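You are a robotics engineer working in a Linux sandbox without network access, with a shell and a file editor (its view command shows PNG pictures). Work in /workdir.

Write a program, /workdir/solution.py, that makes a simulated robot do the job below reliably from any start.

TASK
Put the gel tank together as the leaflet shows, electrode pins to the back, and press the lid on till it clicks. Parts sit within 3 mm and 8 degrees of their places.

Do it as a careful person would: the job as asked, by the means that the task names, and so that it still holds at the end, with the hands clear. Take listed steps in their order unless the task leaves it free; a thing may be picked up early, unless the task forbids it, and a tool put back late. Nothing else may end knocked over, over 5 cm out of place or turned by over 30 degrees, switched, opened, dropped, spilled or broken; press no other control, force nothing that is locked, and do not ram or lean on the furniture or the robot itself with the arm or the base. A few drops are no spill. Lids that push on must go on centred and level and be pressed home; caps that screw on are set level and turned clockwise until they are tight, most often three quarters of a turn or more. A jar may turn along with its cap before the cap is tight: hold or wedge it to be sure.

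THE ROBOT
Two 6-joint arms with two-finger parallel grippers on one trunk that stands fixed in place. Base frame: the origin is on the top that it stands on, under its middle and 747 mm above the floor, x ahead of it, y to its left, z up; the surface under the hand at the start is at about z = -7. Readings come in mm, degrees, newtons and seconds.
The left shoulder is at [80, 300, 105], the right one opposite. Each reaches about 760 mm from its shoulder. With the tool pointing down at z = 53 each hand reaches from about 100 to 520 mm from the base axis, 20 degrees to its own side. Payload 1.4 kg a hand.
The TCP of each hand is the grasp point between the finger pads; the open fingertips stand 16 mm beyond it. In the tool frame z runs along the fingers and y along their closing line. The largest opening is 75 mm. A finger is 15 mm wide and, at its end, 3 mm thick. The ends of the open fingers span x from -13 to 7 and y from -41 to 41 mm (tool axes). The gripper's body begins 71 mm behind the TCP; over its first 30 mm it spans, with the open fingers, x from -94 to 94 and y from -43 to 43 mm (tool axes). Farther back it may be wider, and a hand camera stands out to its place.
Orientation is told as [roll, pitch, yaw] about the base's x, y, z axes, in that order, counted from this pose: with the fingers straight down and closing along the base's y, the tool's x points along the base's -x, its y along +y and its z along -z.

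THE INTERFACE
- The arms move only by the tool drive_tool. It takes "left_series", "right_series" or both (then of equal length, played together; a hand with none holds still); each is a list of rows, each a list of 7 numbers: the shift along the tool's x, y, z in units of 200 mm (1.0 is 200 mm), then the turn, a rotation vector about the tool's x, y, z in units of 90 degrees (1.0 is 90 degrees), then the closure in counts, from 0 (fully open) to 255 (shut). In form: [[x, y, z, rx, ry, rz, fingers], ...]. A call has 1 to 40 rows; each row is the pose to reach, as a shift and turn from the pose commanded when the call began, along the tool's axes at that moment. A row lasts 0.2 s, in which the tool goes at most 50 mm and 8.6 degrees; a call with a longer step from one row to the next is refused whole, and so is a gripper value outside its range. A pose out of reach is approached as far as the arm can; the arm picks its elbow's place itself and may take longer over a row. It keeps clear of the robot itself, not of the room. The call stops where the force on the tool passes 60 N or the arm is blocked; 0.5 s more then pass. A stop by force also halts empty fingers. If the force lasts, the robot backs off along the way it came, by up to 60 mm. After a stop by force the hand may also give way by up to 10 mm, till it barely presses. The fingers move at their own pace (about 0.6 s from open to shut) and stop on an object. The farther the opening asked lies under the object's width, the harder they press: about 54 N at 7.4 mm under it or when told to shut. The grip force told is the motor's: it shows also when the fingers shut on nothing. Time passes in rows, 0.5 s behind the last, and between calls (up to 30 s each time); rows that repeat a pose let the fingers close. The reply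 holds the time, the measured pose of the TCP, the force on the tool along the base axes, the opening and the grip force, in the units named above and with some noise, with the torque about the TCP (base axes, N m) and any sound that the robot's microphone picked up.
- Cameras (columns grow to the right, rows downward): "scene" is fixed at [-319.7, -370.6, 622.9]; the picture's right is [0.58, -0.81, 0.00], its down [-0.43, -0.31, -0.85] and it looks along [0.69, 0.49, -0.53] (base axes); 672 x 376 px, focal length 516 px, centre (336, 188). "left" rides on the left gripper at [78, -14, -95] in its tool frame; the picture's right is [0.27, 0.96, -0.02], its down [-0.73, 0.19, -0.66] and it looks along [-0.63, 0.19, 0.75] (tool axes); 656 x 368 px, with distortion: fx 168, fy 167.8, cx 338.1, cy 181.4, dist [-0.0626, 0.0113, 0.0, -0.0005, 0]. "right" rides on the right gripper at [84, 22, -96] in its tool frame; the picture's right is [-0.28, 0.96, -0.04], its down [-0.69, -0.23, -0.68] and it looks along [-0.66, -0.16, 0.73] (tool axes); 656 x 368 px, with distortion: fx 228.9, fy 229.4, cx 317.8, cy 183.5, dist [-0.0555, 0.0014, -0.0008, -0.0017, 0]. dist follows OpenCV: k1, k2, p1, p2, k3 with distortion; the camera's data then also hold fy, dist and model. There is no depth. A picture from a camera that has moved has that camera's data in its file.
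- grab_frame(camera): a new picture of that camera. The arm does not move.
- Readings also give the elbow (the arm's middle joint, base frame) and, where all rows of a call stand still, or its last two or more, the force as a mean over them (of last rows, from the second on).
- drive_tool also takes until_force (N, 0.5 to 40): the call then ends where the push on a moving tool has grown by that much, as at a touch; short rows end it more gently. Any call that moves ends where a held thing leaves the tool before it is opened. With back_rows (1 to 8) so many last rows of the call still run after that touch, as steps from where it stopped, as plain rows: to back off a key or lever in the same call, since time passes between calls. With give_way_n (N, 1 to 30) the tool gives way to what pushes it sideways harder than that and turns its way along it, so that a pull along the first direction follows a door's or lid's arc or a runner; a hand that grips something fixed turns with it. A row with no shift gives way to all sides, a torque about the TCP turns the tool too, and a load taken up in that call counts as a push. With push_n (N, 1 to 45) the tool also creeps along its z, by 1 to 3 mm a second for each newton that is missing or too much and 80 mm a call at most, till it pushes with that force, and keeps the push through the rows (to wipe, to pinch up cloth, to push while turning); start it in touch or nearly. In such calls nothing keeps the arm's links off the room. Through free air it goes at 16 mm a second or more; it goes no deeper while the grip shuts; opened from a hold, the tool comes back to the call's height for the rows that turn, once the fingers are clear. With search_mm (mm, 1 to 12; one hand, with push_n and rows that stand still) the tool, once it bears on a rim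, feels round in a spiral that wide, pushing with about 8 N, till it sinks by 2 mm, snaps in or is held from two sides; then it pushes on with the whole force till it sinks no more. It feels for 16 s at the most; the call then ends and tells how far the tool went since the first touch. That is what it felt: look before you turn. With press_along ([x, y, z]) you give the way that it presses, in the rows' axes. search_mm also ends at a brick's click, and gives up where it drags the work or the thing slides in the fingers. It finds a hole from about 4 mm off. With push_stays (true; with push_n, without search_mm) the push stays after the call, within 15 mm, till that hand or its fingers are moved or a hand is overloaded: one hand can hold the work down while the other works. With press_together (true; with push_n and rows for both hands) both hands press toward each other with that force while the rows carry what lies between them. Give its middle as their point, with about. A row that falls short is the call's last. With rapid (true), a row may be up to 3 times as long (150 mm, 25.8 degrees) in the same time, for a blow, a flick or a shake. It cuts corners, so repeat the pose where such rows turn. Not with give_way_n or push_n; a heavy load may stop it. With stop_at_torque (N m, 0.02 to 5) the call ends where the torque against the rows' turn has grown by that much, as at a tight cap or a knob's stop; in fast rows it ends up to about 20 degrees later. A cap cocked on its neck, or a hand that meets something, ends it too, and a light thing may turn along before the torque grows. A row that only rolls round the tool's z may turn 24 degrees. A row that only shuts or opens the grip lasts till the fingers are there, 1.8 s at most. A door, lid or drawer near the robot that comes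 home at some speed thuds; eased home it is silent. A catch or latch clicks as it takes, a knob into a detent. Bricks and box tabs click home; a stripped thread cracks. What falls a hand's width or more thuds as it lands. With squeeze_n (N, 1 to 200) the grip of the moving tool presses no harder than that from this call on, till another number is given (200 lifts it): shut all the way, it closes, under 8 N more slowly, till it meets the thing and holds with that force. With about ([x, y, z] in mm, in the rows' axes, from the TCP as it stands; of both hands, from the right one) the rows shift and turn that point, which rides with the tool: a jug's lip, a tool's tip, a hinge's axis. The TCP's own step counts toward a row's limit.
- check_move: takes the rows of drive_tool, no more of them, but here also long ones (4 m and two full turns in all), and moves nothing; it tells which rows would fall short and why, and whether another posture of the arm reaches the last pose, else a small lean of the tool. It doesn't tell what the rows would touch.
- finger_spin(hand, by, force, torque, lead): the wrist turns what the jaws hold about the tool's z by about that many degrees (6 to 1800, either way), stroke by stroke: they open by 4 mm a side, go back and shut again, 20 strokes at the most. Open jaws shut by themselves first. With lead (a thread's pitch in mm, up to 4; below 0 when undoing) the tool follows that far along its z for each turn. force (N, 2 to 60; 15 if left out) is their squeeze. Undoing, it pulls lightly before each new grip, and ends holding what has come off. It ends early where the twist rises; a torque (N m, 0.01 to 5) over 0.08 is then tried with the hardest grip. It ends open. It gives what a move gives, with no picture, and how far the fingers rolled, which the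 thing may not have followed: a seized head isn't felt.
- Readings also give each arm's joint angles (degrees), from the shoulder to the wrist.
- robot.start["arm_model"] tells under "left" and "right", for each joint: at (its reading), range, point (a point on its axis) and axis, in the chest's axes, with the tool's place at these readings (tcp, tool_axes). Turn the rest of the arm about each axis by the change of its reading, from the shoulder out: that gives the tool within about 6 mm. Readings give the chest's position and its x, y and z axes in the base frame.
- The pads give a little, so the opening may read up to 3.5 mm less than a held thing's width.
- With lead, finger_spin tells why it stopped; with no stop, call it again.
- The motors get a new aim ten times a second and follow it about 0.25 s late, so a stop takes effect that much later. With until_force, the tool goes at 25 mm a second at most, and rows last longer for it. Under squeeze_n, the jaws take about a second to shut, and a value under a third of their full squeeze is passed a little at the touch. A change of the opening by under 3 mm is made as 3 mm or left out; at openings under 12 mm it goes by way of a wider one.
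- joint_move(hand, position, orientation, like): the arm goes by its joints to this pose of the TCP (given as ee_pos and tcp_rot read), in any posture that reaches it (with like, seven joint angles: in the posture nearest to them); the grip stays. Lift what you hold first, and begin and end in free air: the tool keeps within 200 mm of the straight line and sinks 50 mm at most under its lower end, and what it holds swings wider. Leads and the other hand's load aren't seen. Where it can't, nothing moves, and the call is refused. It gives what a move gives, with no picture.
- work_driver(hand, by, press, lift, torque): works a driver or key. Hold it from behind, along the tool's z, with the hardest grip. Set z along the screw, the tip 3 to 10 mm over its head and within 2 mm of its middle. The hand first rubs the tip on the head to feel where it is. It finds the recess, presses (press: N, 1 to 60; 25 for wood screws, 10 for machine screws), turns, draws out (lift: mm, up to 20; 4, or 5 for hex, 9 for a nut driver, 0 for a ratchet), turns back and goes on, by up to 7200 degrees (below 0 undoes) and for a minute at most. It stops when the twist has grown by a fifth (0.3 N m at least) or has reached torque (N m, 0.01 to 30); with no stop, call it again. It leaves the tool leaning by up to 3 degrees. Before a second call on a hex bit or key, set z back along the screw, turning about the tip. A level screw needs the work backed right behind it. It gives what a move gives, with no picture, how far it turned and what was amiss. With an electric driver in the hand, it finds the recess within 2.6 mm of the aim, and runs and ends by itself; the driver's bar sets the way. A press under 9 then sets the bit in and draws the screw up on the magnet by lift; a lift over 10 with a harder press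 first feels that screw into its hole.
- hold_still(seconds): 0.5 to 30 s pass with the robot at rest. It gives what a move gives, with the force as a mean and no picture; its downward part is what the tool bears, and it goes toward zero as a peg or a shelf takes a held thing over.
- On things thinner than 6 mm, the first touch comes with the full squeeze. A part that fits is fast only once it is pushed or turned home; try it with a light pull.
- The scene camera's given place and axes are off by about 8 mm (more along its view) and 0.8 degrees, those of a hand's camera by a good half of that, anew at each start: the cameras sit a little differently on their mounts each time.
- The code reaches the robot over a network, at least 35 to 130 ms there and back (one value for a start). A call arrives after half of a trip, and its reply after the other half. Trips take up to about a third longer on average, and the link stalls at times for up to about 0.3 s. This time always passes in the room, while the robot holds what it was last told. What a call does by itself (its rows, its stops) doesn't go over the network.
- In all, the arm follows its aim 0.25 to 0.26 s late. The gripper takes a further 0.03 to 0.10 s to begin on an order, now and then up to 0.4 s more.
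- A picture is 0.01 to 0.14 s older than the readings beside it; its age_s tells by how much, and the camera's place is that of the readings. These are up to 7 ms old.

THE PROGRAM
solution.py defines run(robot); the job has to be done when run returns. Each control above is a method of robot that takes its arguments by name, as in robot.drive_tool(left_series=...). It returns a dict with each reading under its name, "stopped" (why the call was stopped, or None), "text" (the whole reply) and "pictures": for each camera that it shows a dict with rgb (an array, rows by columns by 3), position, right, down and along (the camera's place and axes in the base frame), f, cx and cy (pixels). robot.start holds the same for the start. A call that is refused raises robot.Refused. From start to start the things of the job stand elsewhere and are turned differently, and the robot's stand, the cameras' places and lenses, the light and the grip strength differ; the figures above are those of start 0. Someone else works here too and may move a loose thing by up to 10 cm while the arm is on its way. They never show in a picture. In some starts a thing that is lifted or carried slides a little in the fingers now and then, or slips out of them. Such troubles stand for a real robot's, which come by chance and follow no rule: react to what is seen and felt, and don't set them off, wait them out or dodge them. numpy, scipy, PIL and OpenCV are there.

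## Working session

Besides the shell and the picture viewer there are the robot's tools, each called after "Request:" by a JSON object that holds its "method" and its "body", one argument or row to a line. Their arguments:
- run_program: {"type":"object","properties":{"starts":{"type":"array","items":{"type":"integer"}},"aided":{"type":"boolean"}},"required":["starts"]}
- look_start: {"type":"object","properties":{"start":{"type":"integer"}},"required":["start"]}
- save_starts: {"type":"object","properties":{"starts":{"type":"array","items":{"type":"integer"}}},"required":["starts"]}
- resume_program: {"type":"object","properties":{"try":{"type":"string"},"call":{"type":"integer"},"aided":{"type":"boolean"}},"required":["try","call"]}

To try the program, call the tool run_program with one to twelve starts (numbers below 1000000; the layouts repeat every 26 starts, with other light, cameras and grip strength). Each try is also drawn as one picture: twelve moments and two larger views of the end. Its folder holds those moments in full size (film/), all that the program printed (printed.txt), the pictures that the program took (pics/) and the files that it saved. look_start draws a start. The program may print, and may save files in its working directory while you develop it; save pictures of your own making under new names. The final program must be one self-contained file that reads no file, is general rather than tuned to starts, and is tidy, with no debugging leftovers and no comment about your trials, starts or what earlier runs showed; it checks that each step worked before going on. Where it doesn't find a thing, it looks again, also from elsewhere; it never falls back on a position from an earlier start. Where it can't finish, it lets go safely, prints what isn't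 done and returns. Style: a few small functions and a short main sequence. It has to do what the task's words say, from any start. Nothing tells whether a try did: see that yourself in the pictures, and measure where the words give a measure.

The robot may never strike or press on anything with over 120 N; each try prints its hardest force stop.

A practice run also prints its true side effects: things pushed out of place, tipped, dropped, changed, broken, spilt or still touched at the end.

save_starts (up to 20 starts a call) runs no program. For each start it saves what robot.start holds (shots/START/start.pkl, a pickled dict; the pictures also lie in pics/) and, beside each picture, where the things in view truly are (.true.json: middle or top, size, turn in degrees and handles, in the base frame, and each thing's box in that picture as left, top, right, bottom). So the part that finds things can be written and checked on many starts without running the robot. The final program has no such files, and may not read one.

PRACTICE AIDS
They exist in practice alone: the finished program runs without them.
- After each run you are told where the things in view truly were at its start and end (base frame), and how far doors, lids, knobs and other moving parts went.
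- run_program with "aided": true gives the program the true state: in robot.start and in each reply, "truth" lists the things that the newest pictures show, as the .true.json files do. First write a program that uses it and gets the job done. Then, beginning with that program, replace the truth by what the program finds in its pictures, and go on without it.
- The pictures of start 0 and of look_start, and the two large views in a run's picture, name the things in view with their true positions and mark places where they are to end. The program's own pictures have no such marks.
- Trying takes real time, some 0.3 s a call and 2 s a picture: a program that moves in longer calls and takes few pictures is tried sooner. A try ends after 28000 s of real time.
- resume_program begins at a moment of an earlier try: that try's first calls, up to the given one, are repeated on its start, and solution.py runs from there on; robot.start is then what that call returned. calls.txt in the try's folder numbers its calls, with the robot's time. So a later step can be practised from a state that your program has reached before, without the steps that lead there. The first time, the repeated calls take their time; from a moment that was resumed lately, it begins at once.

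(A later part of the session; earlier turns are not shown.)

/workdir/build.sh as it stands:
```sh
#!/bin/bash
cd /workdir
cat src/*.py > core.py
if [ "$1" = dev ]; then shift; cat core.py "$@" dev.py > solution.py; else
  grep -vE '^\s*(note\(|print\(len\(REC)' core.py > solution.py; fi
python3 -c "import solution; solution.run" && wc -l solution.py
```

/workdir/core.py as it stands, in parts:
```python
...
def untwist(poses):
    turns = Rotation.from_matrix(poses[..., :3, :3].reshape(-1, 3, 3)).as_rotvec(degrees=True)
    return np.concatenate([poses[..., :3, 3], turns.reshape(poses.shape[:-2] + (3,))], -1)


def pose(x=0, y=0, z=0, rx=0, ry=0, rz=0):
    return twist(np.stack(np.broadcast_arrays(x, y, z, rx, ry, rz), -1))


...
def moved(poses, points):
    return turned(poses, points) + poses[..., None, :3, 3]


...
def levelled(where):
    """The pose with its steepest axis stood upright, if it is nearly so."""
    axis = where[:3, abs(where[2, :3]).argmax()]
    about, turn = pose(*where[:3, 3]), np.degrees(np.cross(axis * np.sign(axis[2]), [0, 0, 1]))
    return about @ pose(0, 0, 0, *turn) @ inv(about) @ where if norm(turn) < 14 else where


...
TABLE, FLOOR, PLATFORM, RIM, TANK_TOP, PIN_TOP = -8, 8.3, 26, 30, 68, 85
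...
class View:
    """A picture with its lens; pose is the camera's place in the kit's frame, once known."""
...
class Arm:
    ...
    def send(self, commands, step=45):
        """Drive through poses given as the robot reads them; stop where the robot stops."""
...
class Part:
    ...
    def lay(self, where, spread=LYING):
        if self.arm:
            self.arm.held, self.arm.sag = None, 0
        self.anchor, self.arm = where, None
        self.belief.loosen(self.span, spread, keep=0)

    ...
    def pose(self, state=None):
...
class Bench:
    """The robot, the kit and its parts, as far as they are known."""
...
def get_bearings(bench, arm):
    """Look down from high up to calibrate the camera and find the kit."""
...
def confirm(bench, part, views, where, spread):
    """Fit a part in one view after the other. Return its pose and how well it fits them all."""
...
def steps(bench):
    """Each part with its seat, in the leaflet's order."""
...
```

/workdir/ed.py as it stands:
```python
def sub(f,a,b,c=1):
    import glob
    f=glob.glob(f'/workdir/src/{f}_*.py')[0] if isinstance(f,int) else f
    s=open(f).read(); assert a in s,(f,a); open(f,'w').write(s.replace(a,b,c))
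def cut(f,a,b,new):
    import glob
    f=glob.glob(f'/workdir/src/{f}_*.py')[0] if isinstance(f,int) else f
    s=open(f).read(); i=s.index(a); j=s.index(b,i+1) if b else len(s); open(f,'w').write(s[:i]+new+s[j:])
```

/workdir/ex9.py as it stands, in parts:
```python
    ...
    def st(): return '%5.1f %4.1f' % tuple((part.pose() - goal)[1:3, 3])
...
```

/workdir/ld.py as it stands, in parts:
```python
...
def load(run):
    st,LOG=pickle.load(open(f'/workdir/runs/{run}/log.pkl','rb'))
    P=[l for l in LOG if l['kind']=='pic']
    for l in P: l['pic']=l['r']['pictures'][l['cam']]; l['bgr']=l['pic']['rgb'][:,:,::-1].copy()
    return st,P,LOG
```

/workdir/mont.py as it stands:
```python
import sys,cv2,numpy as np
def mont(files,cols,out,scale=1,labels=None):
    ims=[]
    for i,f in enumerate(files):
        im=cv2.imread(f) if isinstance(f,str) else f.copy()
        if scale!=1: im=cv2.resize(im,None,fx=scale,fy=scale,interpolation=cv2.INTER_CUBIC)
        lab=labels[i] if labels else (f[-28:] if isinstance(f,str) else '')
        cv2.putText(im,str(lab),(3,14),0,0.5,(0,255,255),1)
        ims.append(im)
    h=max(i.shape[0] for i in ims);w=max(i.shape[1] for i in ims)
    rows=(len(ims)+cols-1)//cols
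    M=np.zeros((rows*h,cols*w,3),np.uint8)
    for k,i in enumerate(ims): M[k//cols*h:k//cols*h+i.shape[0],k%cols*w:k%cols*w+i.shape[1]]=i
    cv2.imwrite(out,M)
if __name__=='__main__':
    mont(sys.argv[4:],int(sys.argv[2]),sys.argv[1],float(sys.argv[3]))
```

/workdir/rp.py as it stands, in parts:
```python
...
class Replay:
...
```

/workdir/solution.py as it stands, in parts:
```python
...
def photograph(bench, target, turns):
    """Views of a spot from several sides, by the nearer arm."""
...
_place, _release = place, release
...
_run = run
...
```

Request:
{"method": "run_program", "body": {
  "starts": [110,114,57,1,19,39],
  "aided": true
}}

```text
start 110: the program ran to its end; ended at 1071 s after 641 calls; force stops 0; side effects: none; picture: runs/027_start110/film.png
truly, at the start (base frame, mm): black electrode middle [277.0, 153.0, 40.0], turned -95.0 degrees; red electrode middle [423.0, -215.0, 40.0], turned -92.0 degrees; gel casting tray middle [444.0, 199.0, 15.0], turned 70.0 degrees; casting gate middle [281.0, -226.0, 23.0], turned 88.0 degrees; yellow gel comb middle [328.0, 192.0, 24.0], turned 88.0 degrees; green gel comb middle [331.0, 256.0, 24.0], turned 88.0 degrees; orange gel comb middle [330.0, 224.0, 24.0], turned 88.0 degrees; gel tank lid middle [365.0, -409.0, 16.0], turned -130.0 degrees; teal lab t-shirt middle [441.0, 448.0, 39.0], its own corners (two of the hem, then the upper outer ends) [[445.0, 354.0, -2.0], [423.0, 459.0, -4.0], [566.0, 362.0, 7.0], [378.0, 382.0, -4.0]], the middle of its top edge [478.0, 557.0, -1.0], 12% lying open; gel tank middle [348.0, -40.0, 36.0], turned -92.0 degrees; gel tank kit board middle [348.0, -40.0, 12.0], turned -92.0 degrees; gel tank leaflet middle [619.0, -53.0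, 128.0], turned -94.0 degrees
truly, at the end (base frame, mm): black electrode middle [351.0, 49.0, 48.0], turned -93.0 degrees; red electrode middle [344.0, -130.0, 48.0], turned -93.0 degrees; gel casting tray middle [348.0, -41.0, 41.0], turned 88.0 degrees; casting gate middle [349.0, 10.0, 49.0], turned 88.0 degrees; casting gate middle [346.0, -91.0, 49.0], turned 88.0 degrees; yellow gel comb middle [349.0, -15.0, 49.0], turned 89.0 degrees; green gel comb middle [347.0, -41.0, 49.0], turned 89.0 degrees; orange gel comb middle [346.0, -66.0, 49.0], turned 88.0 degrees; gel tank lid middle [348.0, -40.0, 79.0], turned -92.0 degrees; teal lab t-shirt middle [441.0, 448.0, 39.0], its own corners (two of the hem, then the upper outer ends) [[445.0, 354.0, -2.0], [423.0, 459.0, -4.0], [566.0, 362.0, 7.0], [378.0, 382.0, -4.0]], the middle of its top edge [478.0, 557.0, -1.0], 12% lying open; gel tank middle [348.0, -40.0, 36.0], turned -92.0 degrees; gel tank kit board middle [348.0, -40.0, 12.0], turned -92.0 degrees
Trying again: the tray is not where it was.
The tank is together and the lid has clicked.
real 1512 cpu 97

start 114: the program ran to its end; ended at 1131 s after 666 calls; force stops 0; side effects: none; picture: runs/027_start114/film.png
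truly, at the start (base frame, mm): black electrode middle [264.0, 115.0, 38.0], turned 88.0 degrees; red electrode middle [468.0, -182.0, 38.0], turned 97.0 degrees; gel casting tray middle [463.0, 280.0, 14.0], turned 143.0 degrees; casting gate middle [325.0, -181.0, 22.0], turned 97.0 degrees; casting gate middle [329.0, -216.0, 22.0], turned 97.0 degrees; yellow gel comb middle [300.0, 268.0, 22.0], turned 97.0 degrees; green gel comb middle [304.0, 236.0, 22.0], turned 97.0 degrees; orange gel comb middle [308.0, 204.0, 22.0], turned 97.0 degrees; gel tank lid middle [396.0, -339.0, 17.0], turned -5.0 degrees; teal lab t-shirt middle [378.0, 475.0, 37.0], its own corners (two of the hem, then the upper outer ends) [[397.0, 383.0, -3.0], [358.0, 483.0, -5.0], [515.0, 410.0, 5.0], [327.0, 399.0, -6.0]], the middle of its top edge [396.0, 588.0, -2.0], 12% lying open; gel tank middle [365.0, -22.0, 34.0], turned -83.0 degrees; gel tank kit board middle [365.0, -22.0, 10.0], turned -83.0 degrees; gel tank leaflet middle [633.0, 10.0, 126.0], turned -83.0 degrees
truly, at the end (base frame, mm): black electrode middle [354.0, 67.0, 46.0], turned -83.0 degrees; red electrode middle [376.0, -112.0, 46.0], turned -83.0 degrees; gel casting tray middle [365.0, -22.0, 39.0], turned 97.0 degrees; casting gate middle [358.0, 28.0, 47.0], turned 97.0 degrees; casting gate middle [370.0, -72.0, 47.0], turned 97.0 degrees; yellow gel comb middle [362.0, 3.0, 48.0], turned 97.0 degrees; green gel comb middle [364.0, -22.0, 48.0], turned 97.0 degrees; orange gel comb middle [367.0, -48.0, 48.0], turned 97.0 degrees; gel tank lid middle [365.0, -22.0, 78.0], turned -83.0 degrees; teal lab t-shirt middle [378.0, 475.0, 37.0], its own corners (two of the hem, then the upper outer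 ends) [[397.0, 383.0, -3.0], [358.0, 483.0, -5.0], [515.0, 410.0, 5.0], [327.0, 399.0, -6.0]], the middle of its top edge [396.0, 588.0, -2.0], 12% lying open; gel tank middle [365.0, -22.0, 34.0], turned -83.0 degrees; gel tank kit board middle [365.0, -22.0, 10.0], turned -83.0 degrees
Trying again: the left arm was stopped: stopped in row 5 (left hand): the held thing left the tool; the commanded pose is now the measured one.
The tank is together and the lid has clicked.
real 1600 cpu 101

start 57: the program ran to its end; ended at 1057 s after 659 calls; force stops 0; side effects: none; picture: runs/027_start57/film.png
truly, at the start (base frame, mm): black electrode middle [249.0, 37.0, 45.0], turned 90.0 degrees; red electrode middle [418.0, -289.0, 45.0], turned 86.0 degrees; gel casting tray middle [486.0, 143.0, 20.0], turned -131.0 degrees; casting gate middle [273.0, -293.0, 29.0], turned 90.0 degrees; casting gate middle [273.0, -328.0, 29.0], turned 90.0 degrees; yellow gel comb middle [303.0, 98.0, 29.0], turned 90.0 degrees; green gel comb middle [303.0, 130.0, 29.0], turned 90.0 degrees; orange gel comb middle [303.0, 163.0, 29.0], turned 90.0 degrees; gel tank lid middle [318.0, -447.0, 24.0], turned 29.0 degrees; teal lab t-shirt middle [406.0, 355.0, 42.0], its own corners (two of the hem, then the upper outer ends) [[414.0, 261.0, 3.0], [387.0, 365.0, 1.0], [535.0, 274.0, 12.0], [346.0, 286.0, 1.0]], the middle of its top edge [438.0, 465.0, 4.0], 12% lying open; gel tank middle [333.0, -137.0, 41.0], turned -90.0 degrees; gel tank kit board middle [333.0, -137.0, 16.0], turned -90.0 degrees; gel tank leaflet middle [603.0, -152.0, 132.0], turned -91.0 degrees
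truly, at the end (base frame, mm): black electrode middle [333.0, -46.0, 53.0], turned -90.0 degrees; red electrode middle [332.0, -229.0, 53.0], turned -90.0 degrees; gel casting tray middle [332.0, -138.0, 46.0], turned 90.0 degrees; casting gate middle [332.0, -86.0, 54.0], turned 90.0 degrees; casting gate middle [332.0, -189.0, 54.0], turned 90.0 degrees; yellow gel comb middle [332.0, -111.0, 55.0], turned 90.0 degrees; green gel comb middle [332.0, -137.0, 55.0], turned 90.0 degrees; orange gel comb middle [332.0, -163.0, 55.0], turned 90.0 degrees; gel tank lid middle [333.0, -137.0, 86.0], turned -90.0 degrees; teal lab t-shirt middle [406.0, 355.0, 41.0], its own corners (two of the hem, then the upper outer ends) [[414.0, 261.0, 3.0], [387.0, 365.0, 1.0], [535.0, 276.0, 11.0], [346.0, 286.0, 1.0]], the middle of its top edge [438.0, 465.0, 4.0], 12% lying open; gel tank middle [333.0, -137.0, 41.0], turned -90.0 degrees; gel tank kit board middle [333.0, -137.0, 16.0], turned -90.0 degrees
The tank is together and the lid has clicked.
real 1551 cpu 80

start 1: the program ran to its end; ended at 1019 s after 616 calls; force stops 0; side effects: none; picture: runs/027_start1/film.png
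truly, at the start (base frame, mm): red electrode middle [439.0, -193.0, 39.0], turned -97.0 degrees; gel casting tray middle [442.0, 290.0, 15.0], turned 105.0 degrees; casting gate middle [303.0, -160.0, 23.0], turned 91.0 degrees; casting gate middle [304.0, -195.0, 23.0], turned -88.0 degrees; yellow gel comb middle [323.0, 226.0, 24.0], turned -88.0 degrees; green gel comb middle [322.0, 290.0, 24.0], turned 91.0 degrees; orange gel comb middle [322.0, 258.0, 24.0], turned 91.0 degrees; gel tank lid middle [381.0, -332.0, 18.0], turned 135.0 degrees; teal lab t-shirt middle [418.0, 489.0, 38.0], its own corners (two of the hem, then the upper outer ends) [[429.0, 395.0, -2.0], [399.0, 499.0, -4.0], [549.0, 411.0, 6.0], [360.0, 419.0, -4.0]], the middle of its top edge [447.0, 600.0, -1.0], 12% lying open; gel tank middle [358.0, -5.0, 36.0], turned -89.0 degrees; gel tank kit board middle [358.0, -5.0, 11.0], turned -89.0 degrees; gel tank leaflet middle [635.0, -49.0, 127.0], turned -88.0 degrees
truly, at the end (base frame, mm): black electrode middle [356.0, 86.0, 47.0], turned -89.0 degrees; red electrode middle [361.0, -94.0, 47.0], turned -89.0 degrees; gel casting tray middle [358.0, -3.0, 40.0], turned 92.0 degrees; casting gate middle [360.0, -54.0, 48.0], turned 92.0 degrees; casting gate middle [357.0, 47.0, 48.0], turned -88.0 degrees; yellow gel comb middle [358.0, 22.0, 49.0], turned -88.0 degrees; green gel comb middle [358.0, -3.0, 49.0], turned 92.0 degrees; orange gel comb middle [359.0, -29.0, 49.0], turned 92.0 degrees; gel tank lid middle [359.0, -4.0, 79.0], turned -89.0 degrees; teal lab t-shirt middle [418.0, 489.0, 38.0], its own corners (two of the hem, then the upper outer ends) [[429.0, 395.0, -2.0], [399.0, 499.0, -4.0], [549.0, 411.0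, 6.0], [360.0, 419.0, -4.0]], the middle of its top edge [447.0, 600.0, -1.0], 12% lying open; gel tank middle [359.0, -4.0, 36.0], turned -89.0 degrees
The tank is together and the lid has clicked.
real 1465 cpu 73

start 19: the program ran to its end; ended at 1082 s after 659 calls; force stops 0; side effects: none; picture: runs/027_start19/film.png
truly, at the start (base frame, mm): black electrode middle [258.0, 81.0, 41.0], turned 96.0 degrees; red electrode middle [446.0, -211.0, 41.0], turned 93.0 degrees; gel casting tray middle [455.0, 179.0, 18.0], turned 103.0 degrees; casting gate middle [312.0, -227.0, 26.0], turned 96.0 degrees; casting gate middle [315.0, -260.0, 26.0], turned 96.0 degrees; yellow gel comb middle [298.0, 206.0, 26.0], turned 96.0 degrees; green gel comb middle [304.0, 144.0, 26.0], turned 96.0 degrees; orange gel comb middle [301.0, 175.0, 26.0], turned -84.0 degrees; gel tank lid middle [444.0, -387.0, 19.0], turned 9.0 degrees; teal lab t-shirt middle [378.0, 422.0, 42.0], its own corners (two of the hem, then the upper outer ends) [[395.0, 330.0, 2.0], [358.0, 431.0, 0.0], [514.0, 354.0, 10.0], [325.0, 348.0, -1.0]], the middle of its top edge [399.0, 535.0, 3.0], 12% lying open; gel tank middle [353.0, -74.0, 38.0], turned -84.0 degrees; gel tank kit board middle [353.0, -74.0, 14.0], turned -84.0 degrees; gel tank leaflet middle [631.0, -66.0, 131.0], turned -85.0 degrees
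truly, at the end (base frame, mm): black electrode middle [345.0, 12.0, 49.0], turned -85.0 degrees; red electrode middle [362.0, -161.0, 49.0], turned -84.0 degrees; gel casting tray middle [353.0, -75.0, 42.0], turned 96.0 degrees; casting gate middle [348.0, -26.0, 50.0], turned 96.0 degrees; casting gate middle [359.0, -123.0, 50.0], turned 96.0 degrees; yellow gel comb middle [351.0, -50.0, 51.0], turned 96.0 degrees; green gel comb middle [354.0, -75.0, 51.0], turned 97.0 degrees; orange gel comb middle [356.0, -99.0, 51.0], turned -84.0 degrees; gel tank lid middle [353.0, -75.0, 80.0], turned -84.0 degrees; teal lab t-shirt middle [378.0, 422.0, 42.0], its own corners (two of the hem, then the upper outer ends) [[395.0, 330.0, 2.0], [358.0, 431.0, 0.0], [514.0, 354.0, 10.0], [325.0, 348.0, -1.0]], the middle of its top edge [399.0, 535.0, 3.0], 12% lying open; gel tank middle [353.0, -75.0, 38.0], turned -84.0 degrees; gel tank kit board middle [353.0, -75.0, 14.0], turned -84.0 degrees
The tank is together and the lid has clicked.
real 1557 cpu 87

start 39: the program ran to its end; ended at 1154 s after 685 calls; force stops 0; side effects: none; picture: runs/027_start39/film.png
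truly, at the start (base frame, mm): black electrode middle [439.0, -189.0, 43.0], turned 97.0 degrees; red electrode middle [259.0, 129.0, 43.0], turned 91.0 degrees; gel casting tray middle [412.0, 197.0, 19.0], turned 102.0 degrees; casting gate middle [289.0, -192.0, 27.0], turned 91.0 degrees; casting gate middle [289.0, -227.0, 27.0], turned 91.0 degrees; yellow gel comb middle [312.0, 189.0, 27.0], turned 91.0 degrees; green gel comb middle [311.0, 253.0, 27.0], turned -89.0 degrees; orange gel comb middle [311.0, 221.0, 27.0], turned -89.0 degrees; gel tank lid middle [386.0, -370.0, 22.0], turned -131.0 degrees; teal lab t-shirt middle [409.0, 454.0, 42.0], its own corners (two of the hem, then the upper outer ends) [[418.0, 360.0, 2.0], [390.0, 464.0, 0.0], [539.0, 375.0, 10.0], [350.0, 384.0, -1.0]], the middle of its top edge [439.0, 564.0, 3.0], 12% lying open; gel tank middle [344.0, -39.0, 39.0], turned -89.0 degrees; gel tank kit board middle [344.0, -39.0, 15.0], turned -89.0 degrees; gel tank leaflet middle [616.0, -57.0, 131.0], turned -91.0 degrees
truly, at the end (base frame, mm): black electrode middle [343.0, 50.0, 51.0], turned -89.0 degrees; red electrode middle [346.0, -129.0, 51.0], turned -90.0 degrees; gel casting tray middle [344.0, -40.0, 44.0], turned 91.0 degrees; casting gate middle [345.0, -90.0, 52.0], turned 91.0 degrees; casting gate middle [343.0, 10.0, 52.0], turned 91.0 degrees; yellow gel comb middle [343.0, -15.0, 52.0], turned 91.0 degrees; green gel comb middle [344.0, -40.0, 52.0], turned -88.0 degrees; orange gel comb middle [344.0, -65.0, 52.0], turned -89.0 degrees; gel tank lid middle [344.0, -39.0, 82.0], turned -89.0 degrees; teal lab t-shirt middle [409.0, 454.0, 42.0], its own corners (two of the hem, then the upper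 outer ends) [[418.0, 360.0, 2.0], [390.0, 464.0, 0.0], [539.0, 375.0, 10.0], [350.0, 384.0, -1.0]], the middle of its top edge [439.0, 564.0, 3.0], 12% lying open; gel tank middle [344.0, -39.0, 39.0], turned -89.0 degrees; gel tank kit board middle [344.0, -39.0, 15.0], turned -89.0 degrees
Trying again: the right arm was stopped: stopped in row 5 (right hand): the held thing left the tool; the commanded pose is now the measured one.
The tank is together and the lid has clicked.
real 1717 cpu 133
```

```bash
cd /workdir; cat > t29.py <<'E'
import glob,re,numpy as np
from collections import defaultdict
S=defaultdict(list)
for f in sorted(glob.glob('runs/027_*/notes.txt')):
    rows=[];out=[]
    for l in open(f):
        if 'EXP' not in l: continue
        w=l.replace(',',' ').replace('|',' ').split()
        if w[2]=='first': rows.append([]); first=float(w[4]); out.append('\n  first %.1f'%first)
        elif w[2]=='left': out.append('LEFT %s %s'%(w[3],w[4]))
        else:
            v=np.array(w[4:],float).reshape(-1,2); out.append('%s %.1f>%.1f'%(w[2],v[0,1],v[-1,1])); S[w[2]].append((v[0,1],v[-1,1]))
    print(f,' '.join(out))
for k,v in S.items():
    v=np.array(v); st=v[:,0]>2; print(k,len(v),'stuck',st.sum(),'still',(v[st,1]>2).sum(),'made',(v[~st,1]>2).sum())
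E
python3 t29.py; grep EXP runs/027_start110/notes.txt | head -20
```

```text
runs/027_start1/notes.txt 
  first 1.3 A 1.2>1.5 A 1.4>1.6 B 5.2>1.7 B 1.5>1.7 C 1.3>1.5 C 1.3>1.6 D 5.6>1.4 D 1.4>1.6 LEFT -0.6 1.6 
  first 0.7 A 0.7>1.3 A 1.1>1.2 B 0.8>0.7 B 0.8>1.0 C 1.0>1.1 C 0.7>0.7 D 1.0>1.1 D 0.8>1.2 
  first 2.0 A 4.3>1.7 A 1.8>1.9 B 4.6>1.9 B 1.8>1.9 C 4.3>2.0 C 1.9>1.8 D 4.4>2.0 D 1.9>2.0 LEFT 2.0 1.9
runs/027_start110/notes.txt 
  first 0.1 A 0.2>0.3 A -0.3>0.2 B 0.1>-0.0 B 3.1>0.4 C 0.3>0.1 C 3.6>3.3 D 0.4>0.1 D 0.2>0.3 LEFT -0.5 0.0 
  first 0.2 A 4.0>0.5 A 0.5>0.8 B 0.5>0.3 B 0.2>0.5 C 0.6>0.9 C 0.2>0.2 D 4.1>0.2 D 0.4>0.4 
  first 0.8 A 3.9>1.0 A 1.1>0.8 B 3.5>1.1 B 1.1>1.2 C 3.9>0.9 C 1.1>0.7 D 3.7>1.1 D 1.4>1.0 LEFT 1.7 1.0
runs/027_start114/notes.txt 
  first 0.3 A 1.2>0.9 A 0.7>0.8 B 0.6>2.1 B 0.5>2.8 C 3.5>1.0 C 0.6>0.8 D 0.4>1.5 D 3.9>4.1 LEFT 0.1 0.8 
  first 0.3 A 0.7>0.7 A 3.0>3.2 B 0.5>0.6 B 2.4>0.6 C 0.5>0.6 C 3.0>3.0 D 0.5>0.7 D 0.4>0.4 
  first 0.4 A 3.4>0.8 A 2.4>0.7 B 0.7>0.6 B 0.7>1.0 C 3.6>0.7 C 0.8>1.1 D 3.5>0.7 D 1.1>0.9 LEFT 1.2 0.9
runs/027_start19/notes.txt 
  first 0.3 A 0.4>0.7 A 0.4>0.4 B 0.4>0.3 B 0.0>0.6 C 0.2>0.3 C 3.4>0.6 D 0.5>0.5 D 3.0>0.3 LEFT -1.4 0.5 
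  first 0.2 A 0.2>0.3 A 0.2>0.1 B 0.3>0.3 B 0.2>0.0 C 0.3>1.0 C -0.0>0.1 D -0.0>-0.1 D -0.0>-0.2 
  first 0.3 A 0.2>0.6 A 0.2>0.4 B 0.6>0.1 B 0.1>0.4 C 0.5>0.7 C 0.2>0.2 D 0.3>0.6 D 0.2>0.5 LEFT 1.4 -0.1
runs/027_start39/notes.txt 
  first -0.4 A 3.3>-0.2 A -0.4>0.0 B -0.2>0.3 B -0.3>-0.2 C -0.4>-0.0 C 2.9>-0.1 D 1.6>1.5 D 1.5>1.8 LEFT -1.7 1.7 
  first 4.0 A 3.9>0.3 A 1.3>0.8 B 4.1>0.4 B 3.8>0.7 C 0.6>0.3 C 2.1>2.0 D 2.4>2.2 D 2.2>2.3 
  first 0.4 A -0.4>0.2 A -0.0>-0.0 B 3.2>0.9 B 0.1>0.1 C -0.4>0.2 C 3.3>-0.1 D -0.2>-0.0 D 3.4>-0.1 LEFT 3.6 4.0
runs/027_start57/notes.txt 
  first -0.4 A 3.6>-0.4 A 3.2>-0.3 B 3.5>3.4 B -0.6>-0.6 C 3.2>-0.2 C 2.9>-0.4 D 3.4>-0.3 D 3.0>3.0 LEFT -0.6 -0.3 
  first -0.1 A 4.1>-0.1 A 1.9>0.0 B 3.7>0.2 B -0.0>-0.0 C 3.6>0.1 C 3.1>-0.1 D 3.6>0.7 D 2.1>0.2 
  first 2.6 A 2.4>-0.7 A -0.4>-0.5 B 2.6>-0.5 B -0.0>-0.1 C 2.7>-0.3 C -0.8>-0.7 D 2.7>0.1 D 2.4>0.8 LEFT 2.1 -0.4
A 36 stuck 12 still 1 made 0
B 36 stuck 11 still 1 made 2
C 36 stuck 15 still 2 made 0
D 36 stuck 16 still 4 made 0
302 EXP first  -0.0  0.1
311 EXP A -2.4  -0.6  0.2 |   0.9  3.2,  -0.6  0.4,   1.8  1.0,  -0.8  0.3,   0.7  0.3,
320 EXP A 2.4   2.3 -0.3 |   2.1  4.3,  -0.8  1.7,   2.4  0.7,  -0.6  0.4,   0.4  0.2,
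327 EXP B -2.4  -0.7  0.1 |   2.3  0.6,  -0.1  0.3,   0.9 -0.0,
334 EXP B 2.4   2.6  3.1 |   2.8  4.7,   0.1  0.3,  -0.1  0.4,
341 EXP C -2.4  -0.8  0.3 |   2.9  1.1,  -1.2  1.5,   0.2  0.1,
348 EXP C 2.4   2.4  3.6 |   3.8  3.7,   0.8  3.7,   1.8  3.3,
355 EXP D -2.4  -0.2  0.4 |   1.8  2.4,  -0.1  0.4,   0.7  0.1,
362 EXP D 2.4   2.5  0.2 |   2.1  4.0,  -0.6  0.5,   0.0  0.3,
366 EXP left  -0.5  0.0
404 EXP first   0.6  0.2
413 EXP A -2.4  -1.9  4.0 |   2.2  1.0,  -0.9  0.6,   1.6  0.7,  -0.9  0.6,   0.8  0.5,
422 EXP A 2.4   2.1  0.5 |   2.6  4.5,  -0.3  0.6,   2.0  0.7,   0.3  0.6,   1.0  0.8,
429 EXP B -2.4  -0.7  0.5 |   1.6  0.4,  -0.1  0.8,   0.8  0.3,
436 EXP B 2.4   1.8  0.2 |   2.0  2.3,  -0.7  0.6,  -0.3  0.5,
443 EXP C -2.4  -0.5  0.6 |   2.9  0.4,  -1.3  0.5,   0.8  0.9,
450 EXP C 2.4   2.0  0.2 |   2.2  0.5,  -0.9  0.8,  -0.1  0.2,
457 EXP D -2.4  -1.4  4.1 |   1.1  4.3,  -0.7  0.5,  -0.0  0.2,
464 EXP D 2.4   2.0  0.4 |   2.7  3.1,  -0.3  0.5,   0.1  0.4,
504 EXP first   0.4  0.8
```

```bash
cd /workdir && cat > t30.py <<'E'
import sys,importlib.util,pickle,copy
import numpy as np
from rp import Replay,End
run=sys.argv[1]
spec=importlib.util.spec_from_file_location('core',f'runs/{run}/solution.py'); M=importlib.util.module_from_spec(spec); sys.modules['core']=M; spec.loader.exec_module(M)
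R=Replay(run); out=[]
M.note=lambda *a,**k:None
def release(bench,part,goal):
    M._release(bench,part,goal)
    views=M.photograph(bench,goal[:2,3],(-60,0,60))
    rb=bench.robot; bench.robot=None
    for a in bench.arms: a.robot=None
    out.append(copy.deepcopy((bench,part,goal,[(v.picture,v.pose,v.free) for v in views])))
    bench.robot=rb
    for a in bench.arms: a.robot=rb
M.release=release
try: M._run(R)
except End as e: print(e)
pickle.dump(out,open(f'v/rel_{run}.pkl','wb')); print(run,len(out))
E
(for s in 110 114 57; do python3 t30.py 027_start$s; done) & (for s in 1 19 39; do python3 t30.py 027_start$s; done); wait; grep -n grab runs/023_start114/calls.txt | tail -22 | tr '\n' ';'
```

```text
The tank is together and the lid has clicked.
027_start1 9
Trying again: the tray is not where it was.
The tank is together and the lid has clicked.
027_start110 9
The tank is together and the lid has clicked.
027_start19 10
Trying again: the left arm was stopped: stopped in row 5 (left hand): the held thing left the tool; the commanded pose is now the measured one.
The tank is together and the lid has clicked.
027_start114 9
diverged at 195: grab_frame vs drive_tool
027_start57 3
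Trying again: the right arm was stopped: stopped in row 5 (right hand): the held thing left the tool; the commanded pose is now the measured one.
The tank is together and the lid has clicked.
027_start39 10
406:406 735.0 s grab_frame;408:408 738.5 s grab_frame;410:410 742.0 s grab_frame;412:412 745.6 s grab_frame;414:414 749.1 s grab_frame;423:423 764.0 s grab_frame;424:424 764.3 s grab_frame;427:427 774.2 s grab_frame;431:431 780.5 s grab_frame;434:434 784.5 s grab_frame;436:436 786.3 s grab_frame;439:439 789.5 s grab_frame;441:441 795.2 s grab_frame;443:443 796.8 s grab_frame;445:445 800.4 s grab_frame;447:447 803.9 s grab_frame;449:449 807.4 s grab_frame;458:458 820.0 s grab_frame;460:460 821.7 s grab_frame;464:464 827.9 s grab_frame;467:467 832.1 s grab_frame;486:486 855.9 s grab_frame;
```

```bash
cd /workdir && cat > ex10.py <<'E'

def run(robot):
    bench = Bench(robot)
    for arm in bench.arms:
        arm.send([pose(z=25) @ arm.command])
    for arm in bench.arms[::-1]:
        get_bearings(bench, arm)
    bench.tray.lay(pose(z=PLATFORM))
    for part, seat in steps(bench):
        if part is not bench.lid: part.lay(seat)
    out = []
    for comb in bench.combs:
        views = photograph(bench, comb.pose()[:2, 3], (-60, 0, 60))
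        out.append([(v.picture, v.pose, v.free) for v in views])
    import pickle
    pickle.dump(out, open('views.pkl', 'wb'))
    print([(t['name'][:5], t['centre'], t['tilt']) for t in REC.log[-1][2]['truth'] if 'comb' in t['name']])
E
./build.sh dev ex10.py
```

```text
1517 solution.py
```

Request:
{"method": "resume_program", "body": {
  "try": "023_start110",
  "call": 318,
  "aided": true
}}

```text
start 110: the program crashed; ended at 535 s after 0 calls; force stops 0; side effects: none; picture: runs/028_start110/film.png
truly, at the start (base frame, mm): black electrode middle [277.0, 153.0, 40.0], turned -95.0 degrees; red electrode middle [423.0, -215.0, 40.0], turned -92.0 degrees; gel casting tray middle [444.0, 199.0, 15.0], turned 70.0 degrees; casting gate middle [281.0, -226.0, 23.0], turned 88.0 degrees; yellow gel comb middle [328.0, 192.0, 24.0], turned 88.0 degrees; green gel comb middle [331.0, 256.0, 24.0], turned 88.0 degrees; orange gel comb middle [330.0, 224.0, 24.0], turned 88.0 degrees; gel tank lid middle [365.0, -409.0, 16.0], turned -130.0 degrees; teal lab t-shirt middle [441.0, 448.0, 39.0], its own corners (two of the hem, then the upper outer ends) [[445.0, 354.0, -2.0], [423.0, 459.0, -4.0], [566.0, 362.0, 7.0], [378.0, 382.0, -4.0]], the middle of its top edge [478.0, 557.0, -1.0], 12% lying open; gel tank middle [348.0, -40.0, 36.0], turned -92.0 degrees; gel tank kit board middle [348.0, -40.0, 12.0], turned -92.0 degrees; gel tank leaflet middle [619.0, -53.0, 128.0], turned -94.0 degrees
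truly, at the end (base frame, mm): black electrode middle [351.0, 49.0, 48.0], turned -93.0 degrees; gel casting tray middle [347.0, -40.0, 41.0], turned -92.0 degrees; casting gate middle [349.0, 11.0, 49.0], turned 88.0 degrees; yellow gel comb middle [347.0, -14.0, 52.0], turned 88.0 degrees; green gel comb middle [346.0, -40.0, 52.0], turned 88.0 degrees; orange gel comb middle [346.0, -65.0, 49.0], turned 88.0 degrees; gel tank lid middle [365.0, -409.0, 16.0], turned -130.0 degrees; teal lab t-shirt middle [441.0, 448.0, 39.0], its own corners (two of the hem, then the upper outer ends) [[445.0, 354.0, -2.0], [423.0, 459.0, -4.0], [566.0, 362.0, 7.0], [378.0, 382.0, -4.0]], the middle of its top edge [478.0, 557.0, -1.0], 12% lying open; gel tank middle [348.0, -40.0, 36.0], turned -92.0 degrees; gel tank kit board middle [348.0, -40.0, 12.0], turned -92.0 degrees; gel tank leaflet middle [619.0, -53.0, 128.0], turned -94.0 degrees
real 0 cpu 1
Traceback (most recent call last):
  File "solution.py", line 1512, in run
    try: _run(REC)
         ~~~~^^^^^
  File "solution.py", line 1469, in run
    bench = Bench(robot)
  File "solution.py", line 798, in __init__
    self.arms = [Arm(self, "left", 1), Arm(self, "right", -1)]
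                 ~~~^^^^^^^^^^^^^^^^^
  File "solution.py", line 550, in __init__
    picture = self.robot.start["pictures"][name]
              ~~~~~~~~~~~~~~~~~~~~~~~~~~~~^^^^^^
KeyError: 'left'
```

```bash
cd /workdir && python3 - <<'E'
from ed import *
sub('ex10.py','    bench = Bench(robot)\n','    robot.start["pictures"] = {c: robot.grab_frame(camera=c)["pictures"][c] for c in ("left", "right")}\n    bench = Bench(robot)\n')
E
./build.sh dev ex10.py
```

```text
1518 solution.py
```

Request:
{"method": "resume_program", "body": {
  "try": "023_start110",
  "call": 318,
  "aided": true
}}

```text
start 110: the program ran to its end; ended at 595 s after 40 calls; force stops 0; side effects: none; picture: runs/029_start110/film.png
truly, at the start (base frame, mm): black electrode middle [277.0, 153.0, 40.0], turned -95.0 degrees; red electrode middle [423.0, -215.0, 40.0], turned -92.0 degrees; gel casting tray middle [444.0, 199.0, 15.0], turned 70.0 degrees; casting gate middle [281.0, -226.0, 23.0], turned 88.0 degrees; yellow gel comb middle [328.0, 192.0, 24.0], turned 88.0 degrees; green gel comb middle [331.0, 256.0, 24.0], turned 88.0 degrees; orange gel comb middle [330.0, 224.0, 24.0], turned 88.0 degrees; gel tank lid middle [365.0, -409.0, 16.0], turned -130.0 degrees; teal lab t-shirt middle [441.0, 448.0, 39.0], its own corners (two of the hem, then the upper outer ends) [[445.0, 354.0, -2.0], [423.0, 459.0, -4.0], [566.0, 362.0, 7.0], [378.0, 382.0, -4.0]], the middle of its top edge [478.0, 557.0, -1.0], 12% lying open; gel tank middle [348.0, -40.0, 36.0], turned -92.0 degrees; gel tank kit board middle [348.0, -40.0, 12.0], turned -92.0 degrees; gel tank leaflet middle [619.0, -53.0, 128.0], turned -94.0 degrees
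truly, at the end (base frame, mm): black electrode middle [351.0, 49.0, 48.0], turned -93.0 degrees; red electrode middle [343.0, -130.0, 48.0], turned -92.0 degrees; gel casting tray middle [347.0, -40.0, 41.0], turned -92.0 degrees; casting gate middle [345.0, -90.0, 49.0], turned 88.0 degrees; casting gate middle [349.0, 11.0, 49.0], turned 88.0 degrees; yellow gel comb middle [347.0, -14.0, 52.0], turned 88.0 degrees; green gel comb middle [346.0, -40.0, 52.0], turned 88.0 degrees; orange gel comb middle [346.0, -65.0, 49.0], turned 88.0 degrees; gel tank lid middle [365.0, -409.0, 16.0], turned -130.0 degrees; gel tank middle [348.0, -40.0, 36.0], turned -92.0 degrees; gel tank kit board middle [348.0, -40.0, 12.0], turned -92.0 degrees; gel tank leaflet middle [619.0, -53.0, 128.0], turned -94.0 degrees; teal lab t-shirt middle [441.0, 448.0, 39.0], its own corners (two of the hem, then the upper outer ends) [[445.0, 354.0, -2.0], [423.0, 459.0, -4.0], [566.0, 362.0, 7.0], [378.0, 382.0, -4.0]], the middle of its top edge [478.0, 557.0, -1.0], 12% lying open; vacuum manifold kit board middle [203.0, -34.0, -229.0], turned -92.0 degrees
[('yello', [347.0, -14.0, 52.0], 4), ('green', [346.0, -40.0, 52.0], 4), ('orang', [346.0, -65.0, 49.0], 0)]
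real 61 cpu 7
```

```bash
cd /workdir; cat > t31.py <<'E'
from rp import *
import sys
core.note=lambda *a,**k:None
def mk(v):
    w=View(v[0]); w.pose=v[1]; w.free=v[2]; return w
SP=[1.5,1.5,2,2.5,2.5,2]
def ev(b,p,goal,views,start):
    s=''
    for sub in ([0,1,2],[0,2],[0,1],[1,2]):
        w,fit=confirm(b,p,[views[i] for i in sub],start,SP)
        d=(moved(w,p.shape.skin)-moved(goal,p.shape.skin))
        if len(sub)==3: s+=' %s fit %.2f'%(np.round(untwist(inv(goal)@w),1),fit)
        s+=' | %4.1f'%d[:,2].max()
    return s
res=[]
for f in sorted(glob.glob('v/rel_027_*.pkl')):
    for b,p,goal,V in pickle.load(open(f,'rb')):
        res.append((p.name[-9:],f[15:-4],ev(b,p,goal,[mk(v) for v in V],p.pose())))
        if '110' in f and p is b.lid: B=b
for r in sorted(res): print(*r)
B.lid.lay(None)
for p,V in zip(B.combs,pickle.load(open('runs/029_start110/views.pkl','rb'))):
    goal=levelled(p.pose()); goal[2,3]=31.5
    for _ in range(2): print('TILT',ev(B,p,goal,[mk(v) for v in V],goal))
E
python3 t31.py | sed -E 's/ +/ /g'
```

```text
comb 1 [ 0.5 -0.2 -0. -0.1 0.3 0.6] fit 0.66 | 0.1 | 0.2 | -0.2 | 0.0
comb 1 [ 1.3 0.7 0.2 -0. -0.8 -0.3] fit 0.72 | 0.2 | 0.2 | 0.8 | -0.1
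comb 1 [-0. -0.1 0.2 0. 0.2 -0.4] fit 0.71 | 0.2 | 0.3 | -0.2 | 0.7
comb 110 [-0. 0.2 -0.2 0.1 -0.1 0.7] fit 0.62 | -0.1 | -0.1 | -0.3 | 0.1
comb 110 [-0. 0.5 -0.4 0.2 -0.2 0.5] fit 0.73 | -0.2 | -0.0 | -0.2 | -0.5
comb 110 [0.3 0.7 0. 0.1 0.3 0.5] fit 0.73 | 0.1 | 0.2 | 0.1 | -0.1
comb 114 [ 0. 0.1 -0.2 -0.5 -0.2 0.5] fit 0.57 | 0.1 | 0.1 | 0.1 | -0.2
comb 114 [ 0.8 0.5 -0. 0.1 -0.2 -0.1] fit 0.72 | 0.0 | 0.1 | 0.7 | -0.3
comb 114 [ 1.1 0.5 0.1 -0.3 -0.7 0. ] fit 0.68 | 0.3 | 0.2 | 0.3 | 0.8
comb 19 [ 0.2 -1.1 0.2 -0.1 0.3 0.6] fit 0.73 | 0.3 | 0.4 | 0.0 | 1.1
comb 19 [ 0.9 0.5 -0.3 0. -0.5 0.3] fit 0.73 | -0.3 | -0.2 | -0.4 | 0.5
comb 19 [-0.2 -0.2 -0.1 -0.2 0.6 1.2] fit 0.61 | 0.1 | -0.4 | 0.2 | -0.2
comb 39 [ 0.8 -0. 0.2 -0.3 -0.4 0.8] fit 0.66 | 0.4 | 0.4 | 0.4 | -0.1
comb 39 [-0.5 0.8 -0.1 0.3 -0.1 0.4] fit 0.71 | 0.1 | 0.1 | 0.0 | 0.2
comb 39 [-0.5 -0. 0.3 -0.1 -0.2 -0. ] fit 0.73 | 0.4 | 0.6 | 0.6 | 0.1
electrode 1 [ 0. -0.4 -1.1 -0.3 0.2 0.3] fit 0.48 | -0.9 | -0.8 | -0.4 | -1.3
electrode 1 [ 0.1 -0.4 -0.8 -0.2 0.4 0.7] fit 0.66 | -0.6 | -0.6 | -0.8 | -0.4
electrode 110 [-0. 0.4 -1.1 0. -0. -0.3] fit 0.61 | -1.1 | -0.9 | -1.1 | -0.5
electrode 110 [-0.2 -0.9 -0.5 -0.7 -0.4 -0.3] fit 0.57 | -0.1 | -0.2 | 0.4 | -1.4
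electrode 114 [ 0.3 -0.6 -0.8 -0.5 0.3 -0.1] fit 0.56 | -0.6 | -0.7 | -0.8 | -0.3
electrode 114 [ 0.6 -0.6 -0.7 -0.3 -0.2 0.1] fit 0.58 | -0.6 | -0.5 | -0.6 | -0.5
electrode 19 [ 0.2 -0.4 -1.1 -0.4 -0.1 0. ] fit 0.53 | -0.9 | -0.9 | -0.7 | -0.8
electrode 19 [-0.7 -0.6 -0.6 -0.2 1.2 -0.1] fit 0.61 | -0.4 | -0.4 | -0.6 | -0.1
electrode 19 [-0.8 0.7 -0.7 -0.2 -0.1 -0.2] fit 0.58 | -0.6 | 0.1 | -0.7 | -1.0
electrode 39 [ 0. -0.7 -0.9 -0.6 0.5 0.2] fit 0.52 | -0.5 | -0.5 | -0.5 | -0.8
electrode 39 [ 0.1 -0.5 -0.1 -0.3 0.5 -0.7] fit 0.59 | 0.1 | 0.1 | -0.1 | 0.2
electrode 39 [-0.3 -0.2 -0.7 0.1 0.7 -0.7] fit 0.62 | -0.6 | -0.6 | -0.7 | -0.0
electrode 57 [ 0.1 0.6 -1.1 0.1 0.2 0.4] fit 0.51 | -1.0 | -0.8 | -1.0 | -1.2
electrode 57 [ 0.2 -0.8 -0.4 -0.1 0.3 0.6] fit 0.58 | -0.3 | -0.2 | -0.6 | 0.2
electrode 57 [-0.2 1.8 -0.3 0.3 0.5 0. ] fit 0.66 | -0.1 | -0.1 | -0.3 | 0.2
gate 1 [ 1.3 0.3 -0.3 -0. -2.2 -0.2] fit 0.66 | -0.2 | 0.0 | -0.3 | 0.3
gate 1 [-0.1 0.6 -0.1 0.4 -1.2 0.8] fit 0.60 | 0.2 | 0.1 | 0.7 | 0.2
gate 110 [-0. -0.2 0.1 -0.6 -1.2 -0.4] fit 0.64 | 0.5 | 0.4 | 0.5 | 0.3
gate 110 [-1.1 0. -0.3 -0.2 1.9 -0.3] fit 0.62 | -0.1 | -0.2 | -0.2 | 0.3
gate 114 [-0.3 -0.1 0.1 0.2 -1.1 0.2] fit 0.66 | 0.2 | 0.1 | 0.6 | 0.4
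gate 114 [-0.8 -0.3 -0.3 -0.2 1.4 0. ] fit 0.59 | -0.1 | -0.2 | -0.3 | 0.0
gate 19 [-0.1 0.9 0. 0.1 -0.1 0. ] fit 0.56 | 0.1 | 0.1 | 0.6 | -0.1
gate 19 [-0.9 -0.7 0. 0.3 0.2 -0.2] fit 0.59 | 0.2 | -0.2 | 0.5 | 0.5
gate 39 [ 0.9 0.1 -0.3 0.5 -1.3 -0.1] fit 0.62 | 0.0 | 0.1 | 0.6 | 0.0
gate 39 [-0.7 -0.6 0.3 0.6 0.9 -0.3] fit 0.65 | 0.7 | 0.4 | 0.7 | 0.3
lid 1 [-0.3 0.4 0.3 0.9 -0. -0. ] fit 0.71 | 1.2 | 1.9 | 1.0 | 1.1
lid 110 [ 0.4 -0.2 0.3 0.2 0. -0. ] fit 0.74 | 0.6 | 0.9 | 0.6 | 0.8
lid 114 [0.1 0.2 0.3 0.9 0. 0.3] fit 0.73 | 1.1 | 1.4 | 2.7 | 0.7
lid 19 [0.3 0.4 0.2 0.6 0.5 0.1] fit 0.75 | 1.7 | 1.3 | 2.6 | 1.3
lid 39 [ 0.5 -0. 0.1 0.6 -0.1 0.2] fit 0.76 | 0.8 | 1.0 | 1.4 | 0.6
tray 1 [ 0.5 -0.6 0.3 0.3 -0.1 -0.1] fit 0.71 | 0.6 | 0.6 | 0.1 | 0.7
tray 110 [-0.3 -0.7 -0.1 -0.8 0.1 0. ] fit 0.66 | 0.5 | 0.8 | 0.6 | 0.2
tray 114 [ 0.7 0.2 -0.3 1.3 -0.1 -0.1] fit 0.61 | 0.4 | -0.2 | 0.2 | 0.9
tray 19 [-0.6 -0.5 -0.2 -0.3 0.2 -0.3] fit 0.69 | 0.1 | 0.4 | 0.1 | 0.1
tray 39 [ 0.1 0.3 -0.2 0.9 0.1 0.2] fit 0.67 | 0.3 | -0.3 | 0.1 | 0.6
TILT [-1.6 -2.8 2.4 -4. 1. -0.4] fit 0.69 | 4.6 | 4.6 | 4.4 | 3.9
TILT [-1.6 -2.8 2.4 -4. 1. -0.4] fit 0.69 | 4.6 | 4.6 | 4.4 | 3.9
TILT [-0.2 -2.1 1.9 -4.3 -0.9 -0.4] fit 0.65 | 4.3 | 4.3 | 3.8 | 4.0
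TILT [-0.2 -2.1 1.9 -4.3 -0.9 -0.4] fit 0.65 | 4.3 | 4.3 | 3.8 | 4.0
TILT [ 0.7 -0.3 0.2 -0.2 -1. 0. ] fit 0.72 | 0.4 | 0.5 | 0.4 | 0.4
TILT [ 0.7 -0.3 0.2 -0.2 -1. 0. ] fit 0.72 | 0.4 | 0.5 | 0.4 | 0.4
```

```bash
cd /workdir && for k in tray gate electrode lid; do grep -h "down -3" runs/0{16,19,21,22,24,27}_*/notes.txt | grep $k | sed -E 's/.*at \[([^]]*)\].*/\1/' | python3 -c "
import sys,numpy as np
a=np.array([[float(x) for x in l.split()] for l in sys.stdin]);np.set_printoptions(precision=2,suppress=True,linewidth=200)
print('$k',len(a),a.mean(0),a.std(0));print(np.histogram(a[:,2],np.arange(-2,8,0.5))[0])"; done; python3 - <<'E'
from rp import *
core.note=lambda *a,**k:None
def mk(v):
    w=View(v[0]); w.pose=v[1]; w.free=v[2]; return w
for f in sorted(glob.glob('v/rel_027_*.pkl')):
    for b,p,goal,V in pickle.load(open(f,'rb')):
        if p.name in('tray','gate','comb'):
            w,fit=confirm(b,b.tray,[mk(v) for v in V],b.tray.pose(),[1.5,1.5,2,2.5,2.5,2])
            print(f[15:-4],p.name,untwist(b.tray.pose())[:3],(w-b.tray.pose())[:3,3],untwist(inv(b.tray.pose())@w)[5].round(2),round(fit,2))
E
```

```text
tray 49 [-0.03  0.08  0.62  0.13 -0.1   0.03] [0.65 0.42 0.38 0.14 0.17 0.1 ]
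[ 0  0  0  0 18 21  9  1  0  0  0  0  0  0  0  0  0  0  0]
gate 77 [-0.07  0.2   0.18  0.15  0.08 -0.  ] [0.43 0.47 0.87 0.23 0.15 0.11]
[ 0  4  3 25 22 13  5  0  1  2  0  1  0  0  0  0  0  0  0]
electrode 138 [ 0.04  0.16 -0.14  0.11  0.02  0.  ] [1.02 0.91 0.85 0.18 0.23 0.18]
[ 1 11 31 45 29  8  6  3  2  1  0  0  0  1  0  0  0  0  0]
lid 48 [-0.17 -0.17  1.47  0.13  0.2  -0.  ] [0.67 1.08 1.13 0.28 0.24 0.13]
[ 0  0  0  2  5 12  9  7  3  4  2  2  2  0  0  0  0  0  0]
1 tray [-0.12 -0.88 26.7 ] [ 0.61  0.26 -0.38] -0.02 0.71
1 gate [-0.45 -0.9  25.96] [ 0.08  0.61 -0.43] -0.08 0.62
1 gate [-0.78 -0.55 25.85] [ 0.08 -0.14 -0.08] -0.07 0.64
1 comb [-0.46 -0.49 25.77] [0.07 0.38 0.05] 0.05 0.67
1 comb [-0.04 -0.67 25.69] [0.41 0.31 0.18] 0.18 0.63
1 comb [ 0.31 -0.46 25.66] [ 0.38  0.25 -0.22] -0.02 0.46
110 tray [-0.24  0.49 26.32] [ 0.57  0.2  -0.38] -0.04 0.66
110 gate [-0.43  0.1  26.16] [ 0.28  1.25 -1.65] 0.08 0.6
110 gate [-0.56 -0.2  26.12] [-0.13 -0.   -0.1 ] 0.05 0.65
110 comb [-0.21 -0.48 25.95] [-0.36  0.56 -0.48] 0.11 0.66
110 comb [-0.09 -0.46 25.88] [-0.06  0.43  0.06] 0.1 0.68
110 comb [ 0.28 -0.33 25.88] [0.31 0.82 0.14] -0.28 0.66
114 tray [-0.2  -0.56 26.53] [ 0.89  0.74 -0.86] -0.07 0.61
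114 gate [-0.51 -0.89 26.36] [-0.19  0.34 -0.5 ] -0.07 0.67
114 gate [-0.55 -1.   26.26] [ 0.16  0.04 -0.48] 0.02 0.59
114 comb [-0.43 -0.79 26.08] [ 0.19  0.41 -0.28] 0.19 0.6
114 comb [-0.49 -0.34 25.93] [ 0.16  0.27 -0.08] -0.06 0.56
114 comb [ 0.15 -0.68 25.87] [-0.45  0.37 -0.05] 0.08 0.51
19 tray [ 0.19  0.39 26.3 ] [ 0.46  0.11 -0.48] -0.34 0.69
19 gate [-0.16  0.05 26.03] [ 0.01  0.02 -0.22] -0.24 0.62
19 gate [-0.37 -0.08 25.96] [ 0.15 -0.1  -0.09] -0.06 0.64
19 comb [-0.21 -0.34 25.89] [-0.13  0.07 -0.14] 0.1 0.69
19 comb [-0.4  -0.26 25.8 ] [ 0.33 -0.    0.24] 0.14 0.61
19 comb [ 0.06  0.15 25.77] [-0.   -0.1  -0.01] 0.01 0.64
39 tray [ 0.11  0.1  26.23] [-0.04  0.22 -0.41] 0.04 0.67
39 gate [ 0.48  0.2  26.03] [-0.11  0.08 -0.51] -0.01 0.62
39 gate [ 0.05 -0.18 25.95] [ 0.01 -0.24 -0.16] 0.2 0.59
39 comb [ 0.32 -0.87 25.85] [-0.35  0.18  0.13] 0.24 0.59
39 comb [ 0.31 -0.85 25.74] [0.19 0.82 0.18] 0.25 0.62
39 comb [ 0.3 -0.7 25.7] [0.33 1.39 2.08] 0.32 0.57
```

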